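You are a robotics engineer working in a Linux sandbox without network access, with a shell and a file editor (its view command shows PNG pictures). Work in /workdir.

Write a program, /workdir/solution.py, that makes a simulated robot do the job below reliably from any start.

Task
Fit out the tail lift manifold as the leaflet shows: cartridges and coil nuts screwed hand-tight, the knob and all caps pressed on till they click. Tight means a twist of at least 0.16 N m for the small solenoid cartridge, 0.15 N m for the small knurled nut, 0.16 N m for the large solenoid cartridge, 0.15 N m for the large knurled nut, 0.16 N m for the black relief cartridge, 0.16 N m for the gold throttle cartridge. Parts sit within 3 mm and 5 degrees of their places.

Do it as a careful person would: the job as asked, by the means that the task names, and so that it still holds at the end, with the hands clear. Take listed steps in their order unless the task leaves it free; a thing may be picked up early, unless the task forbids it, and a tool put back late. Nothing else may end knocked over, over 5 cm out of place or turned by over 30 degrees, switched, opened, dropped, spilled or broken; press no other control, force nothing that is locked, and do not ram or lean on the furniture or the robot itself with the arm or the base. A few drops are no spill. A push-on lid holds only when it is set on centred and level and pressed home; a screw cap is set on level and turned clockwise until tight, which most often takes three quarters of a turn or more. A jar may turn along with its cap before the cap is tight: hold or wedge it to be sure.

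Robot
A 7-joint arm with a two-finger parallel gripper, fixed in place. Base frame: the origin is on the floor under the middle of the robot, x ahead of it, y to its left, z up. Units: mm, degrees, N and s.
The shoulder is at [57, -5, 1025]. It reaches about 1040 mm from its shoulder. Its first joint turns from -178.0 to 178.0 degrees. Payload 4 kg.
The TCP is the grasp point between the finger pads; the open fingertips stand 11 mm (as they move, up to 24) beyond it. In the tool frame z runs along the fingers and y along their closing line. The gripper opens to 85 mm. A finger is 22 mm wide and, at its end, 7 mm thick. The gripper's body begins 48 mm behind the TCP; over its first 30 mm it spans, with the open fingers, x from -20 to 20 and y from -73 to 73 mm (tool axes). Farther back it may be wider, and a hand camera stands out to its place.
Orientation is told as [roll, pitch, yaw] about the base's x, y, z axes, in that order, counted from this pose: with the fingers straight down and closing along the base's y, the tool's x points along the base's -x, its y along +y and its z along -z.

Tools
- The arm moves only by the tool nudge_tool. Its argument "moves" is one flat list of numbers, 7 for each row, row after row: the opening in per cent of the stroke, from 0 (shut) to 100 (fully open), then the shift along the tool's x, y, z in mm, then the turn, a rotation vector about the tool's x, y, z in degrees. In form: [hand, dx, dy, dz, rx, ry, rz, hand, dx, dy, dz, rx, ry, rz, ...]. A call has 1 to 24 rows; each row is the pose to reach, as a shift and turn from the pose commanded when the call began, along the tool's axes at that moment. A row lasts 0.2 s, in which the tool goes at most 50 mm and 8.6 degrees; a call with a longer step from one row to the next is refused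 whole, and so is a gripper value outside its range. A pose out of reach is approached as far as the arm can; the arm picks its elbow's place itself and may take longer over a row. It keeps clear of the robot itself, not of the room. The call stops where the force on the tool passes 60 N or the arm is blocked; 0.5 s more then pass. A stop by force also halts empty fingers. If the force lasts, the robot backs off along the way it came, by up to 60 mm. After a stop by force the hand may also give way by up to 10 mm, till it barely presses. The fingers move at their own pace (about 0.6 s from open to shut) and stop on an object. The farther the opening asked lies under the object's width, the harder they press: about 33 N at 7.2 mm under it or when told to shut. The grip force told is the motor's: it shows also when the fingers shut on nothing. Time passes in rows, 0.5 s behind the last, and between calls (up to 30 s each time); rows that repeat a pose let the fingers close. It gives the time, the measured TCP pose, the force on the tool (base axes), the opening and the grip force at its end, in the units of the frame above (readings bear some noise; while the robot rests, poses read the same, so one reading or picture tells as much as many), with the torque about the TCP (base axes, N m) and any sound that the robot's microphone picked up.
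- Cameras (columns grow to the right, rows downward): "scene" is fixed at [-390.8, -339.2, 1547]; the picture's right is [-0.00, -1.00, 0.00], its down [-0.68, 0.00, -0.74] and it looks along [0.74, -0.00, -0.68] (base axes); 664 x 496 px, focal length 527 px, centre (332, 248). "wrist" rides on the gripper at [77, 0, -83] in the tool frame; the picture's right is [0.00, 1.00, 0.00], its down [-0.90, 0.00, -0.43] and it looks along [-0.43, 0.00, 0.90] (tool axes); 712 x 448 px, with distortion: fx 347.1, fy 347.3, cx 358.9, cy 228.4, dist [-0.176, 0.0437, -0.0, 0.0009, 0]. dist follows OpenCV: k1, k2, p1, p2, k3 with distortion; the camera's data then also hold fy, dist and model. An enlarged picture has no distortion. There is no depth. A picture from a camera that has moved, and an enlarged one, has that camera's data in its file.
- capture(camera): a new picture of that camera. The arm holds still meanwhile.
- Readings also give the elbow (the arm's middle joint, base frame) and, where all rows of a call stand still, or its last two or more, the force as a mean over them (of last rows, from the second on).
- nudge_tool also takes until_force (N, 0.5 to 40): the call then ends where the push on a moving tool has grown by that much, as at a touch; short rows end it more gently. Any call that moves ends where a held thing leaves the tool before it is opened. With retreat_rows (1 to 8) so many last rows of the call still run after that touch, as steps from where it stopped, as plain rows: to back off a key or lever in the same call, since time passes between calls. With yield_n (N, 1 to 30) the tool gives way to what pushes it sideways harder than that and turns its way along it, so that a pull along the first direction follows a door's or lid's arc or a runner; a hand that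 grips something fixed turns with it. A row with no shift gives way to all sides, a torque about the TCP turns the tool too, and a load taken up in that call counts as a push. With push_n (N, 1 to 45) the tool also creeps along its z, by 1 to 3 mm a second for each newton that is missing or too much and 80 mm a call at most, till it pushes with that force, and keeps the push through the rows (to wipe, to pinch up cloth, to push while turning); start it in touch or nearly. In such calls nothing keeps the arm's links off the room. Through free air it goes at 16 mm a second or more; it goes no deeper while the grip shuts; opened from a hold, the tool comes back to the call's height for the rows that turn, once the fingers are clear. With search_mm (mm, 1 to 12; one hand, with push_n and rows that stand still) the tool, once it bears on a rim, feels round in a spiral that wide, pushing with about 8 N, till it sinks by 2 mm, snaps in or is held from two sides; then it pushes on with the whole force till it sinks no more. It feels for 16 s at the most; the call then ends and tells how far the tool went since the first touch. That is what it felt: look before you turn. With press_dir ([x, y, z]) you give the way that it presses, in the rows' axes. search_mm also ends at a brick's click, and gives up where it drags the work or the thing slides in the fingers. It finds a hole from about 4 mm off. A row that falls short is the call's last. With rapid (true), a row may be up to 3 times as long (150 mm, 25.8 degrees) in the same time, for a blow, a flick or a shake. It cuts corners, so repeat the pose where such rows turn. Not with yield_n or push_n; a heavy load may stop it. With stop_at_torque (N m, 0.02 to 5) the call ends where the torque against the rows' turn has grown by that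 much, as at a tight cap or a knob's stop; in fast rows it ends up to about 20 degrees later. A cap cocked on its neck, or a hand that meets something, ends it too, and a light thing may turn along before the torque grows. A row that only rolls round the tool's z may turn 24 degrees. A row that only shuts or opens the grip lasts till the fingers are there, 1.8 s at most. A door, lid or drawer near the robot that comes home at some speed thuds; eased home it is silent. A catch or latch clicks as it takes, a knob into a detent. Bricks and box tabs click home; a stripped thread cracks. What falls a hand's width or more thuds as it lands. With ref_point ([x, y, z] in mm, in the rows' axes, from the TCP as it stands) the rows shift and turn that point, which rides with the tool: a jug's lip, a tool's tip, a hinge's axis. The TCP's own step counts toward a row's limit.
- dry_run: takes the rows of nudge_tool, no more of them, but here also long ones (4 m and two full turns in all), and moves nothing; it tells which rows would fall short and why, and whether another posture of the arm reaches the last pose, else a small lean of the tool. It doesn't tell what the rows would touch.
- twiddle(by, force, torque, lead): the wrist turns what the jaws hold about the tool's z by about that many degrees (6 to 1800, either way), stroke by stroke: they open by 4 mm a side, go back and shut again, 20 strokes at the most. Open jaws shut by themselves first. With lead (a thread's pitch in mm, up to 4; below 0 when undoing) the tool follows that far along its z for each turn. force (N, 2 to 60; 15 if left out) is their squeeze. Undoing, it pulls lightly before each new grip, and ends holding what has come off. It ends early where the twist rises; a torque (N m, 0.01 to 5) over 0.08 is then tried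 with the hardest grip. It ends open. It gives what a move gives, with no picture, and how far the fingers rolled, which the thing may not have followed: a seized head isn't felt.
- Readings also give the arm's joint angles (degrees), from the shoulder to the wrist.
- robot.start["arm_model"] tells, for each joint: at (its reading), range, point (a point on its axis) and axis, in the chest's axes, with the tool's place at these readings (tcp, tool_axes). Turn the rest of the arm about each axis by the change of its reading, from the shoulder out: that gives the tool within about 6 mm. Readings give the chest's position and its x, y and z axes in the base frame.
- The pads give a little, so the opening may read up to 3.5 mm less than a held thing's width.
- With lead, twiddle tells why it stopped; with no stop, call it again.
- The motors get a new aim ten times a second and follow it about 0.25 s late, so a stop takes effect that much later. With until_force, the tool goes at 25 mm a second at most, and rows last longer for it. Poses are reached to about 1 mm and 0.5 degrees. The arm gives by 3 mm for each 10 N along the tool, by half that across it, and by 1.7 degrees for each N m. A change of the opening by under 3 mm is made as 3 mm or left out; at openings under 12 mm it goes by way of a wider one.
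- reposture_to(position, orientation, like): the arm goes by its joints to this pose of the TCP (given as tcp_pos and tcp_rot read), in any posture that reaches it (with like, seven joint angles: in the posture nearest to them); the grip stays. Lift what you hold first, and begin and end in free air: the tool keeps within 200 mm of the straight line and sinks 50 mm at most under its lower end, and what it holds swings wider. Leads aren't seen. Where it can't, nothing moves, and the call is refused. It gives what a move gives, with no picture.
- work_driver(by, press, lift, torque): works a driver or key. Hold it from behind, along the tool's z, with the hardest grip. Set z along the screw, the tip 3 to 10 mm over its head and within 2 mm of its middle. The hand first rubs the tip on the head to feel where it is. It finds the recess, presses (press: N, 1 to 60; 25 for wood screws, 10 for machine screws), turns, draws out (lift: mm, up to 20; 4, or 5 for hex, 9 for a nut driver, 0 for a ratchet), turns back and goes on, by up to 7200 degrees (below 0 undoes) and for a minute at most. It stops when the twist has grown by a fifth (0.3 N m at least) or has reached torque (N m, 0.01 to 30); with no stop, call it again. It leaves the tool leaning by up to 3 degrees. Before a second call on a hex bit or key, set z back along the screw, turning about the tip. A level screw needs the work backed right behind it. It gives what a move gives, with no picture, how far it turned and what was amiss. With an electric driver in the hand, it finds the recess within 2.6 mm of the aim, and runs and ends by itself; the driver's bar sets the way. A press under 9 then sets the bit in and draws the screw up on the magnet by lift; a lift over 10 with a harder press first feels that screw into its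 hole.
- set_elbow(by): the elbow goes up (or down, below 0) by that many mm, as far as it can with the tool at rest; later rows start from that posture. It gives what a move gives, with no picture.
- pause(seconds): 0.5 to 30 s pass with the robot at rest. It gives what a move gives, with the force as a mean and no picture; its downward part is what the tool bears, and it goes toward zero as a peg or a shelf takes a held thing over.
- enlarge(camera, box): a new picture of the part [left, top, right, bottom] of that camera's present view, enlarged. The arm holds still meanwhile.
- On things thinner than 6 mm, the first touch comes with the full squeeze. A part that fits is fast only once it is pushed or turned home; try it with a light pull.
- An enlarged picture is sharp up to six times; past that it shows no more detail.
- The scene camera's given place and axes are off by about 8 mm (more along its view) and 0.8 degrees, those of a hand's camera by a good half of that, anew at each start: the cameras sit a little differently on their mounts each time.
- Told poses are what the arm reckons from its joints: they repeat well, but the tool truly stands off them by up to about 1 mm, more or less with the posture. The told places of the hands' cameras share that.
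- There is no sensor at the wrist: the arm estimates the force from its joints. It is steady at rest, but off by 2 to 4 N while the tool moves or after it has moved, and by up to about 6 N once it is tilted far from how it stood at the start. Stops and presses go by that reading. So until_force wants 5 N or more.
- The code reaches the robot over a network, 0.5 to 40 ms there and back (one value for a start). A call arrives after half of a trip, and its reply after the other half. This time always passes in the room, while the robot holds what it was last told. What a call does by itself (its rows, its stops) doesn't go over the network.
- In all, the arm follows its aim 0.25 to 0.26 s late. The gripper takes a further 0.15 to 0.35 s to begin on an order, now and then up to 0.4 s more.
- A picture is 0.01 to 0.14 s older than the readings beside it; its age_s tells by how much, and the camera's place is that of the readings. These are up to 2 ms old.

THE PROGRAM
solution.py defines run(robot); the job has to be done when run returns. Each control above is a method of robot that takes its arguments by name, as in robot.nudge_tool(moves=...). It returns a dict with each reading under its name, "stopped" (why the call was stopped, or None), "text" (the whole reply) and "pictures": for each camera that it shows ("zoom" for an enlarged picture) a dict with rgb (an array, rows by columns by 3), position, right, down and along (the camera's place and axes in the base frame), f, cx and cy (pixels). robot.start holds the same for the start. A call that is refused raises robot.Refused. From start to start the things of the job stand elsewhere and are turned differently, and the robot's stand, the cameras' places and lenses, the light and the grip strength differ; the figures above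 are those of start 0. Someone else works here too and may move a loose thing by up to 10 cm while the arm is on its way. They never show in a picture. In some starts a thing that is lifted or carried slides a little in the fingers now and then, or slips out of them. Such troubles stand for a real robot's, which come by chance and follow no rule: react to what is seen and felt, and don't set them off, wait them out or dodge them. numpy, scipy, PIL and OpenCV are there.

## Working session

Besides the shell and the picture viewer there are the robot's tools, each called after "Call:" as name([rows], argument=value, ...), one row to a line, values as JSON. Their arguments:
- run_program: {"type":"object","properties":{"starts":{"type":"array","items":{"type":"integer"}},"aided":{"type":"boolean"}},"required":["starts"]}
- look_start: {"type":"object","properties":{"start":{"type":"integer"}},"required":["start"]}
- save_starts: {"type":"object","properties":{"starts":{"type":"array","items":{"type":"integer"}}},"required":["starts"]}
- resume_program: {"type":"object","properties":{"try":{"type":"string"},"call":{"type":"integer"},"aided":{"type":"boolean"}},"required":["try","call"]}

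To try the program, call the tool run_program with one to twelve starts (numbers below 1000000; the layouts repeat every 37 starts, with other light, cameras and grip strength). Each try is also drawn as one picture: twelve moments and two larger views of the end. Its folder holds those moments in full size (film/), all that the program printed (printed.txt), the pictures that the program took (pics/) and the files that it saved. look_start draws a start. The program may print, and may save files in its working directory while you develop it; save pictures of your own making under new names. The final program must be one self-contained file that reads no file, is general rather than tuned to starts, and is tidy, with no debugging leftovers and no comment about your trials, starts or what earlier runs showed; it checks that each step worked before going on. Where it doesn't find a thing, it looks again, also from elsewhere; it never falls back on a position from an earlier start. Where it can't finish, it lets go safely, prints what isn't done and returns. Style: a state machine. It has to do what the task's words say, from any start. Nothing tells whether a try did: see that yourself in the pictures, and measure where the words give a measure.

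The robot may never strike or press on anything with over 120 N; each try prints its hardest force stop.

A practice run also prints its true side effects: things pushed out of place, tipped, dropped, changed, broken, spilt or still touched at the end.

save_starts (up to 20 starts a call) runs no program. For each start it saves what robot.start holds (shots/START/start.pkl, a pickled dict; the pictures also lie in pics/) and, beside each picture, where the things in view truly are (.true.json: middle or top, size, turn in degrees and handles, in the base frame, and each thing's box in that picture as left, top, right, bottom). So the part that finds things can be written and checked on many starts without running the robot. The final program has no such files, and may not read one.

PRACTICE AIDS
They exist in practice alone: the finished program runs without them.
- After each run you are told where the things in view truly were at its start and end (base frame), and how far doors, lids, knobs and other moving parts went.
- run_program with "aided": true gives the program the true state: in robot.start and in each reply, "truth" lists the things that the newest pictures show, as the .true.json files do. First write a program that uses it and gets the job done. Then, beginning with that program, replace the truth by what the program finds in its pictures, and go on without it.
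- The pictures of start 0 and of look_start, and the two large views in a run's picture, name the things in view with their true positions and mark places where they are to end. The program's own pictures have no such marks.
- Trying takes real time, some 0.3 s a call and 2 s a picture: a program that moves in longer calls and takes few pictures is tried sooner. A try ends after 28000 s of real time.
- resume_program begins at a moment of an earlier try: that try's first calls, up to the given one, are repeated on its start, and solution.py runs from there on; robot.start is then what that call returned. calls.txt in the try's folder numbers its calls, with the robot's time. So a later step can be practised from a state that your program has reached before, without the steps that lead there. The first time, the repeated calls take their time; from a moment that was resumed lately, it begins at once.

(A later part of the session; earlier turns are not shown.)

```bash
cd /workdir && cat src/b_shapes.py src/g_find.py
```

```text
# ---------------------------------------------------------------- shapes

class Solid:
    """A convex piece of one colour, spanned by rings of corners that lie one above the other."""

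    def __init__(self, rings, colour):
        rings = np.array(rings, float)
        levels, count = rings.shape[:2]
        nexts = np.roll(rings, -1, 1)
        self.colour, self.corners = colour, rings.reshape(-1, 3)
        self.quads = np.stack([rings[:-1], nexts[:-1], nexts[1:], rings[1:]], 2).reshape(-1, 4, 3)
        sides = unit(np.cross(self.quads[:, 1] - self.quads[:, 0], self.quads[:, 3] - self.quads[:, 0]))
        self.ends = rings[[0, -1]]
        self.normals = np.r_[sides, [-UP, UP]]
        self.offsets = (self.normals * np.r_[self.quads[:, 0], self.ends[:, 0]]).sum(1)
        side = np.arange(len(sides)).reshape(levels - 1, count)
        bands = np.r_[[[len(sides)] * count], side, [[len(sides) + 1] * count]]
        self.edges = np.r_[np.stack([rings, nexts], 2).reshape(-1, 2, 3), self.quads[:, [0, 3]]]
        self.faces = np.r_[np.stack([bands[:-1], bands[1:]], 2).reshape(-1, 2),
                           np.c_[side.ravel(), np.roll(side, 1, 1).ravel()]]
        self.sharp = np.full(len(self.edges), count <= 6)

    def entry(self, eye, rays):
        """After how many of its lengths each ray from the eye enters it; infinite where it misses."""
        gap = np.float32(self.offsets - self.normals @ eye)
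        if gap.min() >= 0:
            return np.zeros(rays.shape[:-1], np.float32)
        planes, flat = np.float32(self.normals) / np.where(abs(gap) < 1e-4, 1e-4, gap)[:, None], np.float32(rays.reshape(-1, 3).T)
        enter, leave = (planes[gap <= -1e-4] @ flat).min(0, initial=1e3), (planes[gap > -1e-4] @ flat).max(0, initial=1e-9)
        return np.where(enter > leave, 1 / np.maximum(enter, 1e-9), np.inf).reshape(rays.shape[:-1])

    def holds(self, points, margin=0.):
        return (points @ self.normals.T - self.offsets).max(1) < margin

    def skin(self, spacing):
        """Points spread over the faces, each with its normal times its share of the area."""
        points, normals = [], []
        for (a, b, c, d), normal in zip(self.quads, self.normals):
            along, up = np.linalg.norm(b - a), np.linalg.norm(d - a)
            u, v = (m.reshape(-1, 1) for m in np.meshgrid(middles(along, spacing), middles(up, spacing)))
            points.append((a + (b - a) * u) * (1 - v) + (d + (c - d) * u) * v)
            normals.append(np.tile(normal * along * up / len(u), (len(u), 1)))
        for ring, normal in zip(self.ends, self.normals[-2:]):
            low, size = ring.min(0), np.ptp(ring, axis=0)
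            u, v = (m.ravel() for m in np.meshgrid(middles(size[0], spacing), middles(size[1], spacing)))
            grid = low + np.c_[u, v, u] * size
            points.append(grid[self.holds(grid, .01)])
            normals.append(np.tile(normal * size[0] * size[1] / len(u), (len(points[-1]), 1)))
        return np.concatenate(points), np.concatenate(normals)


def middles(length, spacing):
    count = max(int(np.ceil(length / spacing)), 1)
    return (np.arange(count) + .5) / count


def strung(edges, spacing):
    """Points spread along these edges, each with the number of its edge."""
    counts = np.ceil(np.linalg.norm(edges[:, 1] - edges[:, 0], axis=1) / spacing).astype(int)
    edge = np.repeat(np.arange(len(edges)), counts)
    shares = (np.arange(len(edge)) - (np.cumsum(counts) - counts)[edge] + .5) / counts[edge]
    return edges[edge, 0] + (edges[edge, 1] - edges[edge, 0]) * shares[:, None], edge


def rod(radius, low, high, colour, bevels=(0, 0), centre=(0, 0)):
    profile = [(radius - bevels[0], low)] * bool(bevels[0]) + [(radius, low + bevels[0]), (radius, high - bevels[1])]
    profile += [(radius - bevels[1], high)] * bool(bevels[1])
    return Solid([circle(r * 1.005, z, 24, centre) for r, z in profile], colour)


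def hexagon(flats, low, high, colour):
    return Solid([circle(flats / 3 ** .5, z, 6) @ rot('z', 30) for z in (low, high)], colour)


def box(xs, ys, zs, colour):
    return Solid([[(xs[0], ys[0], z), (xs[1], ys[0], z), (xs[1], ys[1], z), (xs[0], ys[1], z)] for z in zs], colour)


class Shape:
    """Solids that belong together, and holes in their level faces as (x, y, z, radius, +1 for a top face)."""

    def __init__(self, solids, holes=(), spacing=4.):
        self.solids, self.holes, self.spacing = solids, holes, spacing
        self.corners = np.concatenate([s.corners for s in solids])
        self.middle = (self.corners.min(0) + self.corners.max(0)) / 2
        self.radius = np.linalg.norm(self.corners - self.middle, axis=1).max()

    @cached_property
    def skin(self):
        """Points of the outer surface, their normals scaled by area, and their colours."""
        points, normals, colours = [], [], []
        for solid in self.solids:
            spots, facing = solid.skin(self.spacing)
            inner = np.any([s.holds(spots + .05 * unit(facing)) for s in self.solids], 0)
            points.append(spots[~inner])
            normals.append(facing[~inner])
            colours += [solid.colour] * int((~inner).sum())
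        return np.concatenate(points), np.concatenate(normals), np.array(colours)

    @cached_property
    def patches(self):
        """A thinned skin without the holes, enough to tell it by its colours."""
        points, normals, colours = self.skin
        keep = np.ones(len(points), bool)
        for x, y, z, radius, _ in self.holes:
            keep &= np.linalg.norm(points - (x, y, z), axis=1) > radius + .5
        picks = np.random.default_rng(0).permutation(np.flatnonzero(keep))[:360]
        return points[picks], normals[picks] * keep.sum() / len(picks), colours[picks]

    @cached_property
    def cloud(self):
        """Points of the surface and of its edges, no denser than needed to keep clear of it."""
        along, _ = strung(np.concatenate([s.edges for s in self.solids]), self.spacing)
        points = np.concatenate([self.corners, along, self.skin[0]])
        return points[np.unique(np.rint(points / (.7 * self.spacing)), axis=0, return_index=True)[1]]

    def hides(self, frame, eye, points):
        eye, points = carry(inverse(frame), eye), carry(inverse(frame), points)
        hidden = np.zeros(len(points), bool)
        near = np.linalg.norm(np.cross(unit(points - eye), self.middle - eye), axis=1) < self.radius
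        if near.any():
            until = 1 - .8 / np.linalg.norm(points[near] - eye, axis=1)
            hidden[near] = np.any([s.entry(eye, points[near] - eye) < until for s in self.solids], 0)
        return hidden

    def outline(self, eye, spacing):
        """Points on the edges that an eye in its own frame sees, with each edge's direction."""
        points, ways = [], []
        for solid in self.solids:
            facing = (solid.normals @ eye > solid.offsets)[solid.faces]
            rim = facing[:, 0] != facing[:, 1]
            chosen = np.flatnonzero(rim | solid.sharp & facing.all(1))
            spots, edge = strung(solid.edges[chosen], spacing)
            beside = spots + .3 * unit(solid.normals[solid.faces[chosen[edge]]].sum(1))
            merged = np.zeros(len(spots), bool)
            for other in self.solids:
                if other is not solid and other.colour == solid.colour:
                    merged |= rim[chosen[edge]] & np.isfinite(other.entry(eye, beside - eye))
            points.append(spots[~merged])
            ways.append(unit(np.diff(solid.edges[chosen[edge[~merged]]], axis=1)[:, 0]))
        for x, y, z, radius, side in self.holes:
            if (eye[2] - z) * side > .35 * np.linalg.norm(eye - (x, y, z)):
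                ring = circle(radius, z, max(8, int(6.3 * radius / spacing)), (x, y))
                points.append(ring)
                ways.append(unit(np.cross(UP, ring - (x, y, z))))
        points, ways = np.concatenate(points), np.concatenate(ways)
        seen = ~self.hides(np.eye(4), eye, points)
        return points[seen], ways[seen]


@dataclass(eq=False)
class Thing:
    shape: Shape
    frame: np.ndarray
    kind: 'Kind' = None
    share: float = 1.
    sure: bool = False

    @property
    def middle(self):
        return carry(self.frame, self.shape.middle)

    @property
    def cloud(self):
        return carry(self.frame, self.shape.cloud)




# ---------------------------------------------------------------- finding the loose parts

BENCH_COLOUR = np.array([110, 150, 125])
MISFIT = 4.
# Each paint's ranges of hue, saturation and brightness; the sides of neutral things take on the bench's green.
PAINTS = {'bench': [((198, 222), (.24, .4), (-.6, .3)), ((195, 230), (.2, .34), (-.9, -.25))],
          'red': [((-26, 6), (.3, 3), (-1.4, 1))],
          'orange': [((297, 325), (.45, 3), (-1.2, 1))],
          'yellow': [((264, 284), (.55, 3), (-.9, 1))],
          'gold': [((250, 295), (.2, 1.1), (-1.6, 1))],
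          'green': [((200, 224), (.55, 3), (-1.3, .5))],
          'blue': [((85, 150), (.3, 3), (-1.3, 1))],
          'white': [((0, 360), (0, .19), (-.3, 1)), ((195, 260), (0, .27), (-.8, -.2))],
          'steel': [((0, 360), (0, .17), (-1.3, 1)), ((190, 240), (0, .29), (-1.3, -.25))],
          'black': [((0, 360), (0, .17), (-3, -.15)), ((190, 240), (0, .3), (-3, -.65))]}
PAINTS['metal'] = PAINTS['white'] + PAINTS['steel'] + PAINTS['black']
PAINTS['coil'] = PAINTS['black'] + [((225, 270), (.15, .9), (-2, -.3))]


def balance(views):
    """The gains that give the bench its usual colour."""
    pixels = np.concatenate([view.rgb[::4, ::4].reshape(-1, 3) for view in views])
    return BENCH_COLOUR / np.median(pixels[(greenness(pixels) > .1) & (pixels[:, 1] > 60)], 0)


def bench_top(views, manifold, step=6.):
    """The outline of as much of the bench as the pictures show."""
    level = manifold @ pose((0, 0, -HEIGHT))
    xs, ys = np.arange(-900, 900, step), np.arange(-600, 600, step)
    plans = [view.plan(level, xs, ys) for view in views]
    green = np.any([covered & (misfit(tones_of(rgb), 'bench') < 2) for rgb, covered in plans], 0)
    _, labels, sizes, _ = cv2.connectedComponentsWithStats(cv2.erode(np.uint8(green), np.ones((3, 3))))
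    rows, columns = np.nonzero((labels > 0) & (sizes[labels, 4] > 60))
    return ConvexHull(carry(level, np.c_[xs[columns], ys[rows], 0 * rows])[:, :2]).equations


def beyond(top, points):
    """How far each point lies outside the bench's outline."""
    return (points[..., :2] @ top[:, :2].T + top[:, 2]).max(-1)


def tones_of(rgb):
    logs = np.log(rgb + 15)
    red, blue = logs[..., 0] - logs[..., 1], logs[..., 2] - logs[..., 1]
    return np.degrees(np.arctan2(blue, red)), np.hypot(red, blue), logs.max(-1) - np.float32(np.log(165))


def misfit(tones, paint):
    hue, saturation, light = tones
    least = np.full(hue.shape, MISFIT, np.float32)
    for hues, saturations, lights in PAINTS[paint]:
        turn = np.maximum(abs(wrap(hue - sum(hues) / 2)) - (hues[1] - hues[0]) / 2, 0) * saturation / 57.3
        least = np.minimum(least, (turn / .03) ** 2 + ((saturation - saturation.clip(*saturations)) / .03) ** 2
                           + ((light - light.clip(*lights)) / .12) ** 2)
    return least


class Chart:
    """A picture with, for each pixel, how badly the bench and the things known so far account for its colour."""

    def __init__(self, view, top, things):
        self.view, self.misfits = view, {}
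        self.tones = tones_of(cv2.GaussianBlur(view.rgb, (0, 0), .6))
        coarse = np.stack(np.meshgrid(*(np.arange(size // 8) * 8 + 3.5 for size in view.size)), -1)
        rays, floor = (values.reshape(*coarse.shape[:2], 3) for values in
                       (view.rays(coarse.reshape(-1, 2)), view.on_level(coarse.reshape(-1, 2), BENCH)))
        self.rays = unit(cv2.resize(rays, tuple(view.size)))
        self.tried = np.zeros(self.rays.shape[:2], bool)
        self.depth = np.full(self.rays.shape[:2], np.inf, np.float32)
        self.unexplained = self.misfit('bench') * (cv2.resize(beyond(top, floor), tuple(view.size)) < 0)
        for thing in (*view.blockers, *things):
            self.add(thing)

    def misfit(self, paint):
        if paint not in self.misfits:
            self.misfits[paint] = misfit(self.tones, paint) if paint in PAINTS else np.zeros_like(self.depth)
            if paint == 'steel':
                self.misfits[paint] = np.minimum(self.misfits[paint], self.misfit('bench') + 1.5)
        return self.misfits[paint]

    def cast(self, thing):
        """The window of the picture that a thing lies in, and there the depth of each of its solids."""
        pixels = self.view.project(thing.cloud)
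        pixels = pixels[self.view.contains(pixels, -40)]
        if not self.view.contains(pixels).any():
            return np.s_[:0, :0], []
        low, high = np.maximum(pixels.min(0) - 6, 0).astype(int), (pixels.max(0) + 7).astype(int)
        window, step = np.s_[low[1]:high[1], low[0]:high[0]], 1 + int(np.prod(high - low) ** .5 / 70)
        rays = cv2.blur(self.rays[window], (step, step), anchor=(0, 0))[::step, ::step] @ np.float32(thing.frame[:3, :3])
        eye, (height, width) = carry(inverse(thing.frame), self.view.eye), self.depth[window].shape
        return window, [cv2.resize(solid.entry(eye, rays), None, fx=step, fy=step, interpolation=cv2.INTER_NEAREST)[:height, :width]
                        for solid in thing.shape.solids]

    def add(self, thing):
        window, depths = self.cast(thing)
        fringe = np.ones((1 + 2 * int(np.clip(1.5 * self.view.scale(thing.middle), 2, 4)),) * 2)
        for solid, depth in zip(thing.shape.solids, depths):
            self.depth[window] = np.minimum(self.depth[window], depth)
            covered = cv2.dilate(np.uint8(np.isfinite(depth)), fringe) > 0
            self.unexplained[window] = np.minimum(self.unexplained[window],
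                                                  np.where(covered, self.misfit(solid.colour)[window], MISFIT))

    def account(self, thing):
        """What a thing accounts for, and how much of it is in sight, in mm2."""
        window, depths = self.cast(thing)
        if not depths:
            return np.zeros(2)
        seen = np.min(depths, 0) < self.depth[window] + 3
        wrong = np.choose(np.argmin(depths, 0), [self.misfit(solid.colour)[window] for solid in thing.shape.solids])
        return np.array([(self.unexplained[window] - wrong)[seen].sum() / MISFIT, seen.sum()]) / self.view.scale(thing.middle) ** 2

    def bare(self, thing):
        """How much of a thing's place shows the bare bench, and how much of it is in sight, in mm2."""
        window, depths = self.cast(thing)
        if not depths:
            return np.zeros(2)
        seen = np.min(depths, 0) < self.depth[window] + 3
        return np.array([(self.misfit('bench')[window][seen] < 1).sum(), seen.sum()]) / self.view.scale(thing.middle) ** 2

    def weigh(self, shape, frames, count=None):
        """Roughly what a shape would account for in each of these poses."""
        points, normals, colours = (values[:count] for values in shape.patches)
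        axes = frames[:, :3, :3].transpose(0, 2, 1)
        spots = points @ axes + frames[:, None, :3, 3]
        pixels, sight = self.view.project(spots), self.view.eye - spots
        distance = np.linalg.norm(sight, axis=-1)
        area = np.maximum(((normals @ axes) * sight).sum(-1) / distance, 0) * len(shape.patches[0]) / len(points)
        x, y = np.moveaxis(np.clip(np.rint(pixels).astype(int), 0, self.view.size - 1), -1, 0)
        area *= self.view.contains(pixels) & (distance < self.depth[y, x] + 3)
        gain = self.unexplained[y, x]
        for colour in set(colours):
            gain[:, colours == colour] -= self.misfit(colour)[y[:, colours == colour], x[:, colours == colour]]
        return (gain * area).sum(1) / MISFIT

    def stain(self):
        """The largest patch that is not accounted for and not yet looked into: its size in mm2 and its pixels."""
        mask = cv2.morphologyEx(np.uint8((self.unexplained > 2.5) & ~self.tried), cv2.MORPH_OPEN, np.ones((3, 3)))
        count, labels, stats, centres = cv2.connectedComponentsWithStats(mask)
        if count < 2:
            return 0., None
        sizes = [area / self.view.scale(spot) ** 2 for area, spot in zip(stats[1:, 4], self.view.on_level(centres[1:], BENCH + 15))]
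        return max(sizes), np.argwhere(labels == 1 + np.argmax(sizes))[:, ::-1]


def weigh(charts, shape, frames, count=None):
    return sum(chart.weigh(shape, np.array(frames), count) for chart in charts)


def account(charts, thing):
    return sum(chart.account(thing) for chart in charts)


def nudged(frame, middle, shifts, turns):
    """The pose shifted on its level and turned about the upright through a point, in all these ways."""
    frames = np.array([pose(middle, rot('z', turn)) @ pose(-middle) @ frame for turn in turns]).repeat(len(shifts), 0)
    frames[:, :2, 3] += np.tile(np.array(shifts)[:, :2], (len(turns), 1))
    return frames


def likeliest(charts, view, pixels, kind, tilt, bench):
    """The part of that kind, resting in that way behind these pixels of a view, that accounts for the most."""
    turns = range(0, 360, 15) if tilt == 90 else (0,)
    frames, step, slack = [], 5. if len(turns) > 1 else 3., 12 * (tilt != 90 and kind.length > 30)
    for level in bench.levels:
        frame = kind.resting(0, 0, level, tilt, 0).frame
        spots = view.on_level(pixels[::len(pixels) // 400 + 1], carry(frame, (0, 0, kind.length / 2))[2])
        spots = np.unique(np.rint((spots[:, None] + circle(slack, 0, 8)).reshape(-1, 3) / step), axis=0) * step
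        spots = spots[(bench.level_at(spots) == level) & (beyond(bench.top, spots) < 10)]
        frames.extend(nudged(frame, np.zeros(3), spots, turns))
    if kind.family == 'cartridge' and tilt == 0:
        frames.extend(bench.manifold @ RACK_PLACE @ pose((x, y, -23)) for x, y, *_ in RACK.holes)
    if not frames:
        return None
    frames = np.array(frames)[np.argsort(-weigh(charts, kind.core, frames, 32))[:50]]
    frame = frames[weigh(charts, kind.core, frames).argmax()]
    for step in (3, 2, 1):
        frames = nudged(frame, carry(frame, (0, 0, kind.length / 2)), step * np.array(list(product((0, -1, 1), repeat=2))),
                        (0, -3 * step, 3 * step)[:len(turns)])
        frame = frames[weigh(charts, kind.core, frames).argmax()]
    return Thing(kind.core, frame, kind)


def settle(thing, views, others, reaches=(3, 1.5, 1)):
    """Fit a resting part by its edges; a lying cartridge may lean on something."""
    lying = 45 < tilt_of(thing.frame) < 135
    across = unit(np.cross(UP, thing.frame[:3, 2])) if lying else np.array([0., 1., 0.])
    pivot = pose(carry(thing.frame, (0, 0, thing.kind.length / 2)), np.c_[np.cross(across, UP), across, UP])
    leans = lying and thing.kind.family == 'cartridge'
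    turns = lying or thing.kind.family in ('coil', 'cartridge')
    return fit(thing, views, (3, 3, .3 + leans, 0, 2 * leans, 8 * turns), reaches, others, pivot)


def resolve(thing, charts, others):
    """Settle what a rough search leaves open: which way a part lies and how far along, or where a coil's plug points.

    Gives the part and the share of its outline that the pictures bear out."""
    kind, views = thing.kind, [chart.view for chart in charts]
    thing, share = settle(thing, views, others, (5, 3, 1.5))
    if kind.family == 'coil':
        choices = [[thing.frame @ spun(turn) for turn in range(0, 360, 15)]]
    elif kind.family == 'cartridge' and tilt_of(thing.frame) > 45:
        middle = carry(thing.frame, (0, 0, kind.length / 2))
        along = heading(thing.frame[:3, 2])
        choices = [[pose(middle + (0, 0, rise), rot('z', along + turn) @ rot('y', kind.lying[0] + slope))
                    @ pose((0, 0, shift - kind.length / 2)) for shift in range(-24, 25, 4)]
                   for turn in (0, 180) for slope, rise in ((0, 0), (12, 2))]
    else:
        return thing, share
    found = [(thing, share)] * (thing.shape is kind.shape)
    for frames in choices:
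        best = max((Thing(kind.shape, frame, kind) for frame in frames), key=lambda other: account(charts, other)[0])
        found.append(settle(best, views, others))
    return max(found, key=lambda result: account(charts, result[0])[0] * result[1])


def readings(charts, chart, size, pixels, kinds, bench, any_way):
    """What a patch of a picture may be: for each kind that fits it, a merit and the part."""
    around = chart.view.on_level(pixels.mean(0), BENCH + 15) + circle(20, 0, 12)
    charts = sorted(charts, key=lambda other: -other.view.shows(around, bench.fixed[:1]).sum() * other.view.scale(around[0])
                    - 1000 * (other is chart))[:3]
    guesses = []
    for kind in kinds:
        colours = np.min([chart.misfit(solid.colour)[pixels[:, 1], pixels[:, 0]] for solid in kind.shape.solids], 0)
        if (colours < 2).mean() * size > .1 * kind.area:
            guesses += [likeliest(charts, chart.view, pixels, kind, tilt, bench) for tilt in kind.tilts(any_way)]
    guesses = [(account(charts, thing)[0], thing) for thing in guesses if thing]
    found = {}
    for gain, thing in guesses:
        if gain > max(.6 * max(gain for gain, _ in guesses), .2 * thing.kind.area):
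            thing, share = resolve(thing, charts, bench.fixed)
            gain, area = account(charts, thing)
            if share > .25 and gain * share > max(.12 * area + .05 * thing.kind.area, found.get(thing.kind, (0,))[0]):
                found[thing.kind] = (gain * share, thing)
                thing.share = share
    return found


def search(charts, wanted, bench, any_way):
    """Parts of the wanted kinds where the pictures show something that is not accounted for."""
    objects = []
    for _ in range(3 * len(wanted) + 6):
        (size, pixels), chart = max(((chart.stain(), chart) for chart in charts), key=lambda item: item[0][0])
        if size < .3 * min(kind.area for kind in wanted):
            break
        found = readings(charts, chart, size, pixels, dict.fromkeys(wanted), bench, any_way)
        if found:
            objects.append(found)
            for other in charts:
                other.add(max(found.values(), key=lambda item: item[0])[1])
        else:
            chart.tried[pixels[:, 1], pixels[:, 0]] = True
    merits = np.array([[found.get(kind, (0,))[0] for kind in wanted] for found in objects]).reshape(-1, len(wanted))
    return [objects[row][wanted[column]][1] for row, column in zip(*linear_sum_assignment(merits, maximize=True))
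            if merits[row, column]]


def flipped(thing):
    return Thing(thing.shape, thing.frame @ pose((0, 0, thing.kind.length), rot('x', 180)), thing.kind)


def hollow(view, cap, others):
    """What share of the rim of a cap's mouth a picture shows at the end that faces the camera."""
    if carry(inverse(cap.frame), view.eye)[2] > 0:
        cap = flipped(cap)
    edges = Edges(view, cap, 1, others)
    return (np.hypot(*edges.points[:, :2].T) < cap.kind.girth - 2).sum() / edges.rims


class Bench:
    """What is known to stand on the bench."""

    levels = (BENCH, BENCH + 8, BENCH + 29, BENCH + HEIGHT)

    def __init__(self, manifold, leaflet, top):
        self.manifold, self.top, self.loose, self.fitted = manifold, top, [], {}
        self.block, self.plate, self.rack = Thing(BLOCK, manifold), Thing(PLATE, manifold), Thing(RACK, manifold @ RACK_PLACE)
        self.furniture = [self.block, self.plate, self.rack, *(Thing(shape, manifold) for shape in NIPPLES),
                          Thing(LEAFLET, leaflet @ LEAFLET_LEAN), Thing(LEAFLET_STAND, leaflet)]

    @property
    def fixed(self):
        return self.furniture + list(self.fitted.values())

    def besides(self, thing):
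        return [other for other in self.fixed + self.loose if other is not thing]

    def level_at(self, points):
        level = np.full(len(points), BENCH)
        for thing, height in zip((self.plate, self.rack, self.block), self.levels[1:]):
            local = carry(inverse(thing.frame), points)
            level[(abs(local[:, :2]) < thing.shape.corners[:, :2].max(0)).all(1)] = height
        return level

    def update(self, views, kinds, any_way=False):
        """Bring the loose parts up to date with new pictures; kinds lists all that should be lying about."""
        charts, unsure, wanted = [Chart(view, self.top, self.fixed) for view in views], [], list(kinds)
        for thing in sorted(self.loose, key=lambda thing: np.linalg.norm(thing.middle - views[0].eye)):
            bare, area = sum(chart.bare(thing) for chart in charts)
            if area > .15 * thing.kind.area and bare > .8 * area:
                self.loose.remove(thing)
                continue
            if area > .5 * thing.kind.area:
                settled, share = settle(thing, views, self.besides(thing))
                if share < .4:
                    unsure.append(thing)
                    continue
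                thing.frame = settled.frame
                wanted.remove(thing.kind)
            for chart in charts:
                chart.add(thing)
        for new in search(charts, wanted, self, any_way) if wanted else ():
            alike = [thing for thing in self.loose if thing.kind is new.kind]
            if len(alike) >= kinds.count(new.kind):
                old = min(alike, key=lambda thing: np.linalg.norm(thing.middle - new.middle) - 200 * (thing in unsure))
                if np.linalg.norm(old.middle - new.middle) > 130 or new.share < .5:
                    continue
                self.loose.remove(old)
            new.sure = not any_way and new.kind is not TAMPER
            self.loose.append(new)
```

```bash
cd /workdir && ls runs/014_start0; awk '/^SET_ON gold/,/^CHOOSE black relief/' runs/014_start0/out.txt | cut -c1-215
```

```text
calls.txt
film
film.png
log.pkl
out.txt
pics
printed.txt
solution.py
SET_ON gold throttle cartridge at FC t=407 real=247 cpu=64
    c284 408s nudge n2  p[120.78  26.25  62.4 ] w31.2 F[0.2 1.7 0.4] T-0.24 j[-79  66  -1  58 -47  97 -45]  
    c285 409s nudge n2  p[121.56  25.33  62.2 ] w31.2 F[-0.2  1.7 -0.2] T-0.27 j[-79  66  -1  58 -47  97 -45]  
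    c286 410s nudge n2  p[120.64  25.96  62.4 ] w31.2 F[ 0.2  0.9 -0.2] T-0.19 j[-79  66  -1  59 -47  96 -44]  
    c287 411s nudge n2  p[121.13  26.18  62.2 ] w31.2 F[0.1 1.8 0.1] T-0.23 j[-79  66  -1  58 -47  97 -45]  
    c288 413s nudge n19 {'until_force': 7} p[120.28  27.02  56.2 ] w31.2 F[0.9 2.8 1.5] T-0.3 j[-79  67  -1  57 -47  97 -45] stopped in row 7: the force on the tool changed by as much as was asked; the commanded pos
    c289 417s nudge n3 {'push_n': 10, 'search_mm': 3} p[117.52  26.66  27.1 ] w31.2 F[0.8 0.3 3.6] T0.12 j[-79  70  -1  57 -47  95 -43] stopped in row 3: it sank and bears again, or is held from two sides; the comma
    c290 418s nudge n1  p[117.52  26.66  26.9 ] w40.8 F[ 0.5 -0.5  2.5] T0.19 j[-79  70  -1  57 -47  95 -43]  
    c291 419s nudge n2  p[117.38  26.66  41.7 ] w40.8 F[0.6 1.8 0.2] T-0.18 j[-79  68  -1  57 -47  96 -44]  
    c292 420s nudge n4  p[117.81  26.67  85.3 ] w40.8 F[0.4 0.6 0.4] T-0.12 j[-79  64  -1  57 -48  98 -47]  
SCREW gold throttle cartridge at FC t=420 real=252 cpu=64
    c293 426s nudge n24  p[ 99.02  12.35 133.4 ] w60.0 F[0.  1.9 1.3] T-0.16 j[-70  44 -25  66   5  80  90]  
    c294 428s nudge n11  p[104.59  25.72  74.9 ] w60.0 F[1.6 0.6 0.3] T0.01 j[-70  45 -33  78  25  64 129]  
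    c295 429s pause n0  p[104.59  25.72  75.2 ] w60.0 F[1.7 0.3 0.4] T0.02 j[-70  45 -33  78  25  64 129]  
    pic 75
    fit sighted/turn [ 0.5  -0.   -0.14 -0.01  0.02 -0.03] share 0.91
    c297 431s nudge n1  p[104.59  25.72  75.2 ] w40.0 F[1.5 0.4 0.3] T0.01 j[-70  45 -33  78  25  64 129]  
    c298 432s nudge n3  p[105.29  25.58  47.5 ] w40.0 F[0.4 0.6 2.1] T0.08 j[-70  47 -32  80  26  61 128]  
    c299 433s nudge n4 {'until_force': 8} p[106.28  25.44  32.4 ] w40.0 F[1.7 0.2 1.6] T0.09 j[-70  48 -32  81  27  59 127]  
    c300 434s nudge n2  p[105.93  25.37  33.2 ] w40.0 F[ 1.  -0.4  1.7] T0.05 j[-69  48 -32  80  27  60 127]  
    c301 435s nudge n2  p[104.59  26.01  32.6 ] w40.0 F[ 0.  -0.2 -0.1] T0.06 j[-70  48 -32  81  27  59 127]  
    c302 436s nudge n2  p[105.29  25.16  32.7 ] w40.0 F[ 0.4 -0.1  0.4] T0.07 j[-70  48 -32  81  27  59 127]  
    c303 437s nudge n1  p[104.73  25.86  32.7 ] w30.8 F[1.2 0.5 1.7] T0.04 j[-70  48 -32  81  27  59 127]  
    c304 442s nudge n13 {'stop_at_torque': 0.1} p[105.43  25.72  31.6 ] w30.5 F[3.4 0.1 0. ] T0.01 j[ -22   55   60   84  -50   70 -117]  
    c305 443s nudge n1  p[106.21  25.09  31.7 ] w40.5 F[0.6 0.1 1.1] T-0.09 j[ -22   56   61   83  -50   70 -117]  
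    c306 448s nudge n13  p[106.71  25.44  31.6 ] w40.5 F[0.8 1.6 0.2] T-0.04 j[-82  59 -61  80  52  71 111]  
    c307 449s nudge n2  p[104.94  25.37  30.8 ] w40.5 F[0.1 1.3 0.4] T0.01 j[-81  59 -61  80  52  71 110]  
    c308 450s nudge n2  p[105.08  25.51  31.7 ] w40.5 F[-0.3  0.3  1.3] T-0.1 j[-81  59 -61  80  52  71 111]  
    c309 450s nudge n2  p[106.14  25.73  31.7 ] w40.5 F[0.7 0.3 0.6] T-0.13 j[-81  59 -61  81  53  71 110]  
    c310 452s nudge n1  p[105.22  26.22  31.6 ] w30.5 F[ 1.6 -0.6 -0.4] T-0.1 j[-81  59 -61  81  53  71 110]  
    c311 453s nudge n13 {'stop_at_torque': 0.1} p[105.08  26.78  31.6 ] w30.5 F[0.2 0.8 1.8] T-0.04 j[-66  46 -25  81  22  57  79] stopped in row 3: the torque grew by the amount asked; the commanded pose is now the
    c312 454s nudge n1  p[105.15  26.71  31.6 ] w40.5 F[0.2 0.9 1.4] T-0.01 j[-66  46 -25  81  22  57  79]  
    c313 455s nudge n1  p[105.08  26.78  31.6 ] w40.5 F[0.2 0.9 1.5] T-0.02 j[-66  46 -25  81  22  57  79]  
    c314 456s nudge n2  p[105.15  26.29  46.7 ] w40.5 F[ 0.5  2.1 -0.8] T-0.05 j[-66  45 -26  80  21  59  80]  
    c315 457s nudge n4  p[104.8   26.08  76.7 ] w40.5 F[ 0.4 -0.2 -1.3] T-0.14 j[-67  43 -26  78  20  63  81]  
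    c316 460s nudge n11  p[104.94  25.94  74.5 ] w60.5 F[0.4 1.  0.4] T-0.05 j[-58  41 -11  78   8  61  31]  
    c317 461s pause n0  p[104.94  25.79  74.3 ] w60.5 F[0.3 1.1 0.9] T-0.02 j[-58  41 -11  78   8  61  31]  
    pic 76
    fit sighted/turn [0.21 0.14 0.31 0.04 0.02 0.04] share 0.91
    c319 462s nudge n1  p[105.01  25.72  74.3 ] w40.5 F[0.2 0.9 0.7] T-0.05 j[-58  41 -11  78   8  61  31]  
    c320 463s nudge n3  p[105.08  25.94  46.  ] w40.5 F[0.2 0.  1.4] T0.08 j[-58  43 -10  80   8  58  31]  
    c321 465s nudge n4 {'until_force': 8} p[105.86  25.44  32.6 ] w40.8 F[-0.3  0.3 -0.3] T0.07 j[-58  44 -10  82   8  54  30]  
    c322 466s nudge n2  p[105.08  26.22  31.2 ] w40.5 F[-0.9 -0.1  1. ] T0.1 j[-58  44 -10  81   8  55  31]  
    c323 466s nudge n2  p[104.44  25.58  31.8 ] w40.5 F[ 0.1 -0.2  0. ] T-0.01 j[-58  44 -10  81   9  56  31]  
    c324 467s nudge n2  p[106.57  25.58  31.7 ] w40.5 F[1.  0.5 0.3] T-0.06 j[-58  44 -10  81   8  56  31]  
    c325 468s nudge n1  p[106.28  25.3   31.7 ] w30.8 F[ 2.4 -0.5 -0.3] T0.01 j[-58  44 -10  81   8  55  30]  
    c326 474s nudge n24 {'stop_at_torque': 0.3} p[104.23  25.65  31.5 ] w30.8 F[1.8 2.7 0.5] T0.03 j[-48  44   8  82  -7  55 -29]  
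    c327 475s nudge n3 {'stop_at_torque': 0.3} p[103.95  25.79  31.4 ] w30.8 F[1.8 3.2 0.6] T-0.01 j[-46  44  10  82  -9  55 -36]  
    c328 476s nudge n1  p[105.86  25.02  31.7 ] w40.8 F[ 0.5 -0.3  0.9] T-0.07 j[-46  43  11  82  -9  55 -36]  
    c329 478s nudge n4  p[106.78  25.66  30.8 ] w40.8 F[0.1 1.  1.2] T-0.12 j[-76  53 -47  81  41  64   8]  
    c330 479s nudge n2  p[104.44  25.58  31.4 ] w40.8 F[ 1.1  0.8 -0.7] T0.0 j[-76  53 -47  80  40  64   8]  
    c331 480s nudge n2  p[104.59  25.58  31.5 ] w40.8 F[ 1.   0.7 -0.6] T-0.02 j[-76  53 -47  80  40  64   8]  
    c332 481s nudge n2  p[105.93  25.23  31.5 ] w40.8 F[ 0.5 -1.5 -0.5] T-0.06 j[-77  53 -47  81  40  64   9]  
    c333 482s nudge n1  p[106.21  25.37  31.6 ] w30.5 F[ 0.2 -1.1 -1. ] T-0.08 j[-77  53 -47  81  40  64   9]  
    c334 487s nudge n24 {'stop_at_torque': 0.3} p[104.51  25.65  31.6 ] w30.5 F[3.2 2.2 2.7] T-0.06 j[-69  47 -30  81  26  58 -53]  
    c335 488s nudge n3 {'stop_at_torque': 0.3} p[104.37  25.79  31.5 ] w30.5 F[2.8 3.  2. ] T-0.07 j[-68  47 -28  81  23  57 -60]  
    c336 489s nudge n1  p[106.07  25.94  31.5 ] w40.5 F[ 1.  -0.1  1. ] T-0.15 j[-68  47 -27  81  23  57 -60]  
    c337 491s nudge n4  p[105.79  25.65  31.2 ] w40.5 F[0.8 1.3 0.5] T-0.09 j[-85  68 -77  80  66  82  -6]  
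    c338 492s nudge n2  p[104.8   25.65  31.  ] w40.5 F[ 1.4 -1.   1.5] T-0.1 j[-84  68 -77  80  66  82  -6]  
    c339 493s nudge n2  p[104.94  25.65  31.  ] w40.5 F[ 1.  -1.3  1.5] T-0.11 j[-84  68 -77  80  66  82  -6]  
    c340 494s nudge n1  p[105.57  26.15  31.  ] w27.2 F[ 0.8 -2.6  2.1] T-0.05 j[-84  68 -77  80  66  82  -7]  
    c341 499s nudge n24 {'stop_at_torque': 0.3} p[105.22  26.22  30.8 ] w27.2 F[ 4.4 -0.5  0.4] T0.0 j[-83  62 -67  80  58  75 -74]  
    c342 500s nudge n3 {'stop_at_torque': 0.3} p[105.15  26.29  30.7 ] w27.2 F[ 2.8 -0.6 -0.8] T0.02 j[-82  61 -65  80  56  73 -81]  
    c343 501s nudge n1  p[105.79  25.37  30.8 ] w40.5 F[ 0.6  0.7 -0.2] T0.04 j[-82  61 -65  80  56  73 -81]  
    c344 503s nudge n4  p[105.65  25.09  30.8 ] w40.5 F[0.6 0.  0. ] T-0.03 j[-85  69 -79  80  67  83  -7]  
    c345 504s nudge n2  p[104.87  25.72  30.3 ] w40.5 F[ 0.3 -0.9 -0.6] T-0.06 j[-85  69 -78  80  67  83  -7]  
    c346 505s nudge n2  p[104.94  25.79  30.4 ] w40.5 F[ 0.3 -1.  -0.6] T-0.05 j[-85  69 -78  80  67  83  -7]  
    c347 506s nudge n2  p[105.79  25.09  30.6 ] w40.5 F[ 0.5 -0.2  0.3] T0.0 j[-85  69 -79  80  67  83  -7]  
    c348 507s nudge n1  p[106.21  25.37  30.8 ] w30.8 F[-2.   1.4  0.8] T-0.05 j[-85  69 -78  80  67  83  -7]  
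    c349 512s nudge n24 {'stop_at_torque': 0.3} p[104.52  25.51  30.6 ] w30.8 F[2.  1.3 1. ] T-0.04 j[-83  63 -68  80  59  76 -74]  
    c350 514s nudge n3 {'stop_at_torque': 0.3} p[104.44  25.72  30.6 ] w30.8 F[ 1.4  2.6 -0.6] T-0.02 j[-82  62 -66  80  57  74 -82]  
    c351 515s nudge n1  p[106.14  25.87  30.4 ] w40.8 F[1.  1.5 0.9] T-0.08 j[-83  62 -66  80  57  74 -82]  
    c352 516s nudge n4  p[105.65  25.65  29.9 ] w40.8 F[-0.3  0.1  0.7] T-0.05 j[-85  70 -80  80  69  84  -7]  
    c353 517s nudge n2  p[105.72  25.72  30.2 ] w40.8 F[-0.3  0.   1. ] T-0.04 j[-85  70 -80  80  69  84  -8]  
    c354 518s nudge n2  p[104.3   25.72  31.3 ] w40.8 F[1.4 0.8 0.6] T-0.07 j[-85  70 -80  80  68  84  -7]  
    c355 519s nudge n2  p[105.43  25.58  30.3 ] w40.8 F[ 0.5 -0.3  0.7] T-0.07 j[-85  70 -80  80  69  84  -7]  
    c356 520s nudge n1  p[105.65  25.65  30.5 ] w30.5 F[-0.3 -1.1  1.2] T-0.09 j[-85  70 -80  80  69  84  -8]  
    c357 527s nudge n24 {'stop_at_torque': 0.3} p[104.87  25.86  30.2 ] w30.5 F[2.7 0.1 2.9] T-0.05 j[-83  64 -70  80  61  77 -75]  
    c358 528s nudge n3 {'stop_at_torque': 0.3} p[104.8   25.94  30.1 ] w30.5 F[ 3.7 -0.5  3.3] T-0.03 j[-83  63 -68  80  59  76 -83]  
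    c359 530s nudge n1  p[105.58  25.02  29.9 ] w40.5 F[ 1.6 -0.5  1.1] T-0.04 j[-83  63 -68  81  59  76 -83]  
    c360 532s nudge n4  p[105.29  25.87  30.2 ] w40.5 F[-0.3 -0.4 -0.4] T-0.12 j[-85  71 -81  80  70  85  -8]  
    c361 533s nudge n1  p[105.65  26.08  30.2 ] w27.2 F[-0.6 -2.   0.6] T-0.1 j[-85  71 -81  80  70  85  -8]  
    c362 539s nudge n24 {'stop_at_torque': 0.3} p[105.01  26.15  29.9 ] w27.2 F[ 3.2  0.  -0.2] T-0.07 j[-84  65 -72  80  62  78 -76]  
    c363 540s nudge n3 {'stop_at_torque': 0.3} p[105.01  26.15  29.8 ] w27.2 F[ 4.4 -2.3  0.7] T-0.13 j[-84  64 -70  80  61  77 -84]  
    c364 542s nudge n1  p[105.86  25.3   29.7 ] w40.5 F[ 1.4 -0.3  1. ] T-0.11 j[-84  64 -70  81  61  77 -84]  
    c365 543s nudge n4  p[106.    25.02  29.2 ] w40.5 F[ 1.4  0.8 -0.4] T-0.09 j[-85  72 -83  80  71  86  -8]  
    c366 544s nudge n2  p[105.15  26.15  30.4 ] w40.5 F[ 1.2  1.3 -0.7] T-0.1 j[-85  72 -83  80  71  86  -8]  
    c367 545s nudge n2  p[105.08  26.08  29.3 ] w40.5 F[0.6 0.8 0.8] T-0.1 j[-85  72 -83  81  71  86  -8]  
    c368 546s nudge n2  p[104.94  24.8   29.4 ] w40.5 F[-0.6 -0.5  0.2] T-0.08 j[-85  72 -83  80  71  86  -8]  
    c369 547s nudge n1  p[106.28  25.3   29.5 ] w30.8 F[ 0.3 -1.4  1.2] T-0.12 j[-85  72 -83  80  71  86  -8]  
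    c370 554s nudge n24 {'stop_at_torque': 0.3} p[104.52  25.37  29.3 ] w30.8 F[ 2.7 -0.6  0.6] T0.07 j[-84  66 -74  80  64  80 -76]  
    c371 555s nudge n3 {'stop_at_torque': 0.3} p[104.37  25.51  29.2 ] w30.8 F[ 3.  -0.3  0.9] T-0.07 j[-84  65 -72  80  62  78 -84]  
    c372 556s nudge n1  p[105.29  25.02  29.4 ] w40.8 F[ 1.4 -0.3  0.3] T-0.11 j[-84  65 -72  80  62  78 -85]  
    c373 558s nudge n4  p[105.22  24.95  28.6 ] w40.8 F[-1.   0.   0.7] T0.05 j[-85  73 -84  80  72  87  -8]  
    c374 559s nudge n2  p[104.51  25.65  29.6 ] w40.8 F[ 0.3  1.5 -1. ] T0.06 j[-85  73 -84  80  72  87  -9]  
    c375 560s nudge n2  p[106.21  25.8   29.5 ] w40.8 F[ 0.8  1.6 -0.3] T0.0 j[-85  73 -84  80  72  87  -9]  
    c376 560s nudge n2  p[104.52  25.51  29.4 ] w40.8 F[-0.1  1.   1.1] T-0.02 j[-85  73 -84  80  72  87  -8]  
    c377 562s nudge n1  p[105.5   26.08  29.7 ] w30.5 F[-1.2 -3.9  1.1] T0.04 j[-85  73 -84  80  72  87  -9]  
    c378 567s nudge n24 {'stop_at_torque': 0.3} p[105.22  26.22  29.5 ] w30.5 F[ 0.4 -2.2  3.6] T-0.11 j[-84  67 -75  80  65  80 -77]  
    c379 568s nudge n3 {'stop_at_torque': 0.3} p[105.22  26.22  29.4 ] w30.5 F[-0.7 -3.4  2.1] T0.0 j[-84  66 -74  80  64  79 -85]  
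    c380 570s nudge n1  p[105.01  26.15  29.3 ] w40.5 F[ 0.2 -0.1 -0.1] T-0.02 j[-84  66 -74  80  64  79 -85]  
    c381 571s nudge n4  p[104.44  25.72  28.1 ] w40.5 F[-0.1  0.4  1. ] T0.04 j[-85  74 -85  80  73  88  -8]  
    c382 572s nudge n2  p[106.   25.3  29.7] w40.5 F[1.4 0.8 0.1] T-0.05 j[-86  73 -85  80  73  88  -9]  
    c383 573s nudge n2  p[104.44  26.01  28.6 ] w40.5 F[0.2 0.3 0.7] T-0.04 j[-85  73 -84  80  73  88 -10]  
    c384 574s nudge n2  p[105.43  25.44  29.4 ] w40.5 F[-0.8 -0.2 -0.8] T-0.06 j[-85  73 -85  80  73  88  -9]  
    c385 575s nudge n1  p[105.79  25.8   29.5 ] w27.2 F[-0.7 -1.4  0.8] T-0.01 j[-85  73 -85  80  73  88  -9]  
    c386 581s nudge n24 {'stop_at_torque': 0.3} p[105.08  25.94  29.3 ] w27.2 F[ 2.  -0.6  0. ] T0.13 j[-85  68 -76  80  66  81 -77]  
    c387 582s nudge n3 {'stop_at_torque': 0.3} p[105.01  26.01  29.3 ] w27.2 F[ 1.7 -2.5  1. ] T0.14 j[-85  67 -76  80  65  80 -85]  
    c388 583s nudge n1  p[105.86  25.02  29.7 ] w40.5 F[ 0.7 -0.3  0.2] T-0.05 j[-85  67 -76  81  65  80 -86]  
    c389 585s nudge n4  p[105.72  25.16  29.6 ] w40.5 F[0.2 1.1 1. ] T-0.15 j[-85  74 -86  80  74  89  -9]  
    c390 586s nudge n2  p[104.66  25.65  28.  ] w40.5 F[ 0.   0.5 -0.2] T-0.14 j[-85  74 -86  80  74  89 -10]  
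    c391 586s nudge n2  p[104.8   25.79  28.4 ] w40.5 F[-0.6 -0.5  0.3] T-0.18 j[-85  74 -86  80  74  89  -9]  
    c392 587s nudge n2  p[105.93  25.51  28.5 ] w40.5 F[-0.5 -0.9 -1.2] T-0.11 j[-85  74 -86  80  74  89  -9]  
    c393 588s nudge n1  p[105.86  25.44  28.5 ] w30.8 F[-0.8 -0.6 -1. ] T-0.13 j[-85  74 -86  80  74  89  -9]  
    c394 592s nudge n24 {'stop_at_torque': 0.3} p[105.51  25.37  28.6 ] w27.2 F[-0.1  1.2 -0.4] T-0.44 j[-85  72 -83  80  71  86 -34] stopped in row 10: the torque grew by the amount asked; the commanded pose is now
    c395 593s nudge n1  p[105.51  25.37  28.7 ] w40.5 F[-0.2  0.  -0.4] T-0.13 j[-85  72 -83  80  71  86 -33]  
    c396 594s nudge n1  p[105.51  25.37  28.6 ] w40.5 F[-0.4  0.  -0.5] T-0.13 j[-85  72 -83  80  71  86 -33]  
    c397 594s nudge n2  p[105.51  24.95  44.  ] w40.5 F[ 1.4 -0.8 -1.5] T-0.18 j[-85  71 -83  80  70  87 -33]  
    c398 596s nudge n4  p[104.73  25.58  73.7 ] w40.5 F[-0.6 -0.5 -2.2] T-0.17 j[-85  68 -85  78  68  90 -32]  
INSPECT gold throttle cartridge at FC t=596 real=320 cpu=65
    c399 597s nudge n1  p[104.87  25.58  73.8 ] w85.2 F[-0.4 -0.7 -2.2] T-0.18 j[-85  68 -85  78  68  90 -32]  
    pic 77
    fit sighted/inspect [ 0.52 -0.18 -0.26  0.05  0.    0.03] share 0.93
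    pic 78
inspect gold throttle cartridge at FC [ 0.12  0.02 -1.23 -0.18 -0.    4.34] 0.9463087248322147
CHOOSE black relief cartridge at RV t=597 real=322 cpu=65
```

```bash
cd /workdir && grep -v '^    ' runs/014_start0/out.txt | cut -c1-200 | tail -90; cat dev/lib.py
```

```text
CARRY_OVER yellow port cap at B2 t=322 real=190 cpu=51
SET_ON yellow port cap at B2 t=326 real=194 cpu=52
INSPECT yellow port cap at B2 t=339 real=200 cpu=52
inspect yellow port cap at B2 [  0.08   0.2    0.68   0.01  -0.09 134.05] 1.0
CHOOSE blue port cap at T t=340 real=202 cpu=52
  plan blue port cap at [ 420.07 -184.39  -59.12] tilt 0 tooltilt 0 phi 0 tip [0.   0.   3.38] w 28 open 44 cost 6.1 aside False
APPROACH blue port cap at T t=340 real=203 cpu=53
TAKE blue port cap at T t=345 real=206 cpu=53
CARRY_OVER blue port cap at T t=356 real=211 cpu=53
SET_ON blue port cap at T t=360 real=215 cpu=54
INSPECT blue port cap at T t=372 real=221 cpu=54
inspect blue port cap at T [  0.81   0.84   2.34   0.07   0.26 135.4 ] 0.9955357142857143
CHOOSE gold throttle cartridge at FC t=374 real=222 cpu=54
  plan gold throttle cartridge at [-530.25  -78.78  -56.6 ] tilt 79 tooltilt 19 phi 60 tip [ 6.06 -0.   45.  ] w 31 open 47 cost 29.8 aside False
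APPROACH gold throttle cartridge at FC t=374 real=227 cpu=59
APPROACH gold throttle cartridge at FC t=384 real=234 cpu=62
TAKE gold throttle cartridge at FC t=390 real=238 cpu=63
CARRY_OVER gold throttle cartridge at FC t=400 real=242 cpu=63
SET_ON gold throttle cartridge at FC t=407 real=247 cpu=64
SCREW gold throttle cartridge at FC t=420 real=252 cpu=64
INSPECT gold throttle cartridge at FC t=596 real=320 cpu=65
inspect gold throttle cartridge at FC [ 0.12  0.02 -1.23 -0.18 -0.    4.34] 0.9463087248322147
CHOOSE black relief cartridge at RV t=597 real=322 cpu=65
MAKE_ROOM black relief cartridge at RV t=597 real=326 cpu=68
  plan black relief cartridge at [-378.37  109.93  -52.09] tilt 80 tooltilt 10 phi 90 tip [ 7.   -0.   42.12] w 37 open 53 cost 16.3 aside True
APPROACH black relief cartridge at RV t=597 real=327 cpu=69
APPROACH black relief cartridge at RV t=607 real=332 cpu=71
TAKE black relief cartridge at RV t=611 real=337 cpu=72
CARRY_OVER black relief cartridge at RV t=622 real=341 cpu=73
PUT_ASIDE black relief cartridge at RV t=628 real=345 cpu=73
CHOOSE black relief cartridge at RV t=635 real=348 cpu=73
  plan black relief cartridge at [-420.28 -159.97  -51.53] tilt 80 tooltilt 35 phi 45 tip [ 4.95 -0.   43.55] w 37 open 53 cost 29.4 aside False
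APPROACH black relief cartridge at RV t=635 real=359 cpu=83
APPROACH black relief cartridge at RV t=653 real=375 cpu=92
TAKE black relief cartridge at RV t=665 real=380 cpu=93
CARRY_OVER black relief cartridge at RV t=676 real=384 cpu=93
SET_ON black relief cartridge at RV t=683 real=390 cpu=94
SCREW black relief cartridge at RV t=702 real=399 cpu=94
INSPECT black relief cartridge at RV t=879 real=472 cpu=95
inspect black relief cartridge at RV [ 0.04 -0.14 -0.84 -0.01  0.02 -2.4 ] 0.6625766871165644
CHOOSE small solenoid cartridge at SV1 t=880 real=473 cpu=96
  plan small solenoid cartridge at [-500.12   71.51  -55.45] tilt 88 tooltilt 35 phi 53 tip [ 2.78  0.   65.04] w 13 open 29 cost 37.0 aside False
APPROACH small solenoid cartridge at SV1 t=880 real=479 cpu=101
TAKE small solenoid cartridge at SV1 t=891 real=484 cpu=102
CARRY_OVER small solenoid cartridge at SV1 t=902 real=488 cpu=102
SET_ON small solenoid cartridge at SV1 t=908 real=493 cpu=103
SCREW small solenoid cartridge at SV1 t=927 real=502 cpu=103
INSPECT small solenoid cartridge at SV1 t=1149 real=591 cpu=104
inspect small solenoid cartridge at SV1 [ 0.01 -0.21 -0.7  -0.3   0.38  3.5 ] 0.9583333333333334
CHOOSE large solenoid cartridge at SV2 t=1150 real=593 cpu=104
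MAKE_ROOM large solenoid cartridge at SV2 t=1150 real=598 cpu=109
  plan large solenoid cartridge at [-188.59  110.45  -52.58] tilt 95 tooltilt 5 phi 90 tip [ 7.    0.   44.25] w 42 open 58 cost 7.9 aside True
APPROACH large solenoid cartridge at SV2 t=1150 real=598 cpu=109
APPROACH large solenoid cartridge at SV2 t=1159 real=603 cpu=111
TAKE large solenoid cartridge at SV2 t=1163 real=607 cpu=112
CARRY_OVER large solenoid cartridge at SV2 t=1175 real=611 cpu=112
PUT_ASIDE large solenoid cartridge at SV2 t=1179 real=614 cpu=113
CHOOSE large solenoid cartridge at SV2 t=1186 real=617 cpu=113
  plan large solenoid cartridge at [-420.61 -160.04  -50.76] tilt 90 tooltilt 52 phi 38 tip [ 4.26 -0.   40.82] w 42 open 58 cost 33.2 aside False
APPROACH large solenoid cartridge at SV2 t=1186 real=623 cpu=119
TAKE large solenoid cartridge at SV2 t=1200 real=629 cpu=119
CARRY_OVER large solenoid cartridge at SV2 t=1211 real=633 cpu=120
SET_ON large solenoid cartridge at SV2 t=1220 real=638 cpu=120
SCREW large solenoid cartridge at SV2 t=1232 real=643 cpu=120
INSPECT large solenoid cartridge at SV2 t=1454 real=730 cpu=122
inspect large solenoid cartridge at SV2 [ 0.14  0.09  0.06 -0.21  0.23  2.27] 0.5362318840579711
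CHOOSE small coil spacer at SV1 t=1455 real=732 cpu=122
  plan small coil spacer at [-279.02  106.89  -63.43] tilt 0 tooltilt 0 phi 0 tip [0.   0.   3.12] w 25 open 41 cost 22.5 aside False
APPROACH small coil spacer at SV1 t=1455 real=733 cpu=123
TAKE small coil spacer at SV1 t=1460 real=736 cpu=123
CARRY_OVER small coil spacer at SV1 t=1470 real=741 cpu=123
SET_ON small coil spacer at SV1 t=1474 real=744 cpu=124
INSPECT small coil spacer at SV1 t=1489 real=751 cpu=124
inspect small coil spacer at SV1 [ -0.16   0.44   0.41  -0.8    0.61 165.43] 0.9819004524886877
CHOOSE large coil spacer at SV2 t=1490 real=753 cpu=124
  plan large coil spacer at [ 127.28 -146.54  -63.6 ] tilt 0 tooltilt 0 phi 0 tip [0. 0. 4.] w 28 open 44 cost 34.7 aside False
APPROACH large coil spacer at SV2 t=1490 real=756 cpu=127
TAKE large coil spacer at SV2 t=1498 real=760 cpu=128
CARRY_OVER large coil spacer at SV2 t=1509 real=764 cpu=128
large coil spacer at SV2: the part cannot be set down as it is held
RECOVER large coil spacer at SV2 t=1509 real=764 cpu=128
still held
FINISH large coil spacer at SV2 t=1509 real=764 cpu=128
Not done: large coil spacer at SV2
Not done: small valve coil at SV1
Not done: large valve coil at SV2
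Not done: small knurled nut at SV1
Not done: large knurled nut at SV2
Not done: orange tamper cap at RV
Not done: green throttle knob at FC
import glob,pickle,sys,time,json,os
for _f in sorted(glob.glob('/workdir/src/[a-z]_*.py')): exec(compile(open(_f).read(),_f,'exec'))
sys.path.insert(0,'/workdir/dev'); from mont import mont
np.set_printoptions(precision=2,suppress=True,linewidth=200)
def load(d):
    L=pickle.load(open(d+'/log.pkl','rb'))
    for l in L:
        if 'pic' in l and 'rgb' not in l['pic']: l['pic']['rgb']=cv2.imdecode(l['png'],1)
    return L
def bgr(v,gain=1.): return np.clip(v.rgb[...,::-1]*gain,0,255).astype(np.uint8).copy()
def dots(im,px,col=(0,0,255),r=1.,k=1):
    for p in px: cv2.circle(im,tuple(int(x) for x in np.round(((p+.5)*k-.5)*16)),int(16*r),col,-1,16,4)
def draw(im,v,t,col=(0,0,255),k=1):
    p,_=t.shape.outline(carry(inverse(t.frame),v.eye),3/v.scale(t.middle)/k); dots(im,v.project(carry(t.frame,p)),col,.8,k)
def vw(l,fix=np.eye(4),gains=np.ones(3)): return View(l['pic'],fix,gains,[Thing(fingers(round(l['width'])),l['tcp'])])
DATA=[d for d in sorted(glob.glob('/workdir/runs/01[13]_start*')) if not d.endswith(('start5','start21'))]
def touchz(d): return [float(x.split()[1]) for x in open(d+'/out.txt') if x.startswith('touch')][0]
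BYNAME={s.kind.name:s.kind for s in STEPS}
def true_thing(t):
    k=BYNAME[t['name']]; R=rot('z',t['yaw'])@rot('x',t['tilt']); c=np.array(t['centre'],float)
    if k is TAMPER and t['tilt']>30: R=rot('z',t['yaw'])@rot('y',t['tilt'])
    elif t['tilt']>30: R=rot('z',t['yaw']-90)@rot('y',t['tilt'])
    return Thing(k.shape,pose(c-R@k.shape.middle,R),k)
def truths(L):
    out=[]
    for l in L:
        for t in l['truth'] or []:
            if t['name'] in BYNAME and not any(o['name']==t['name'] and o['centre']==t['centre'] for o in out): out.append(t)
    return out
```

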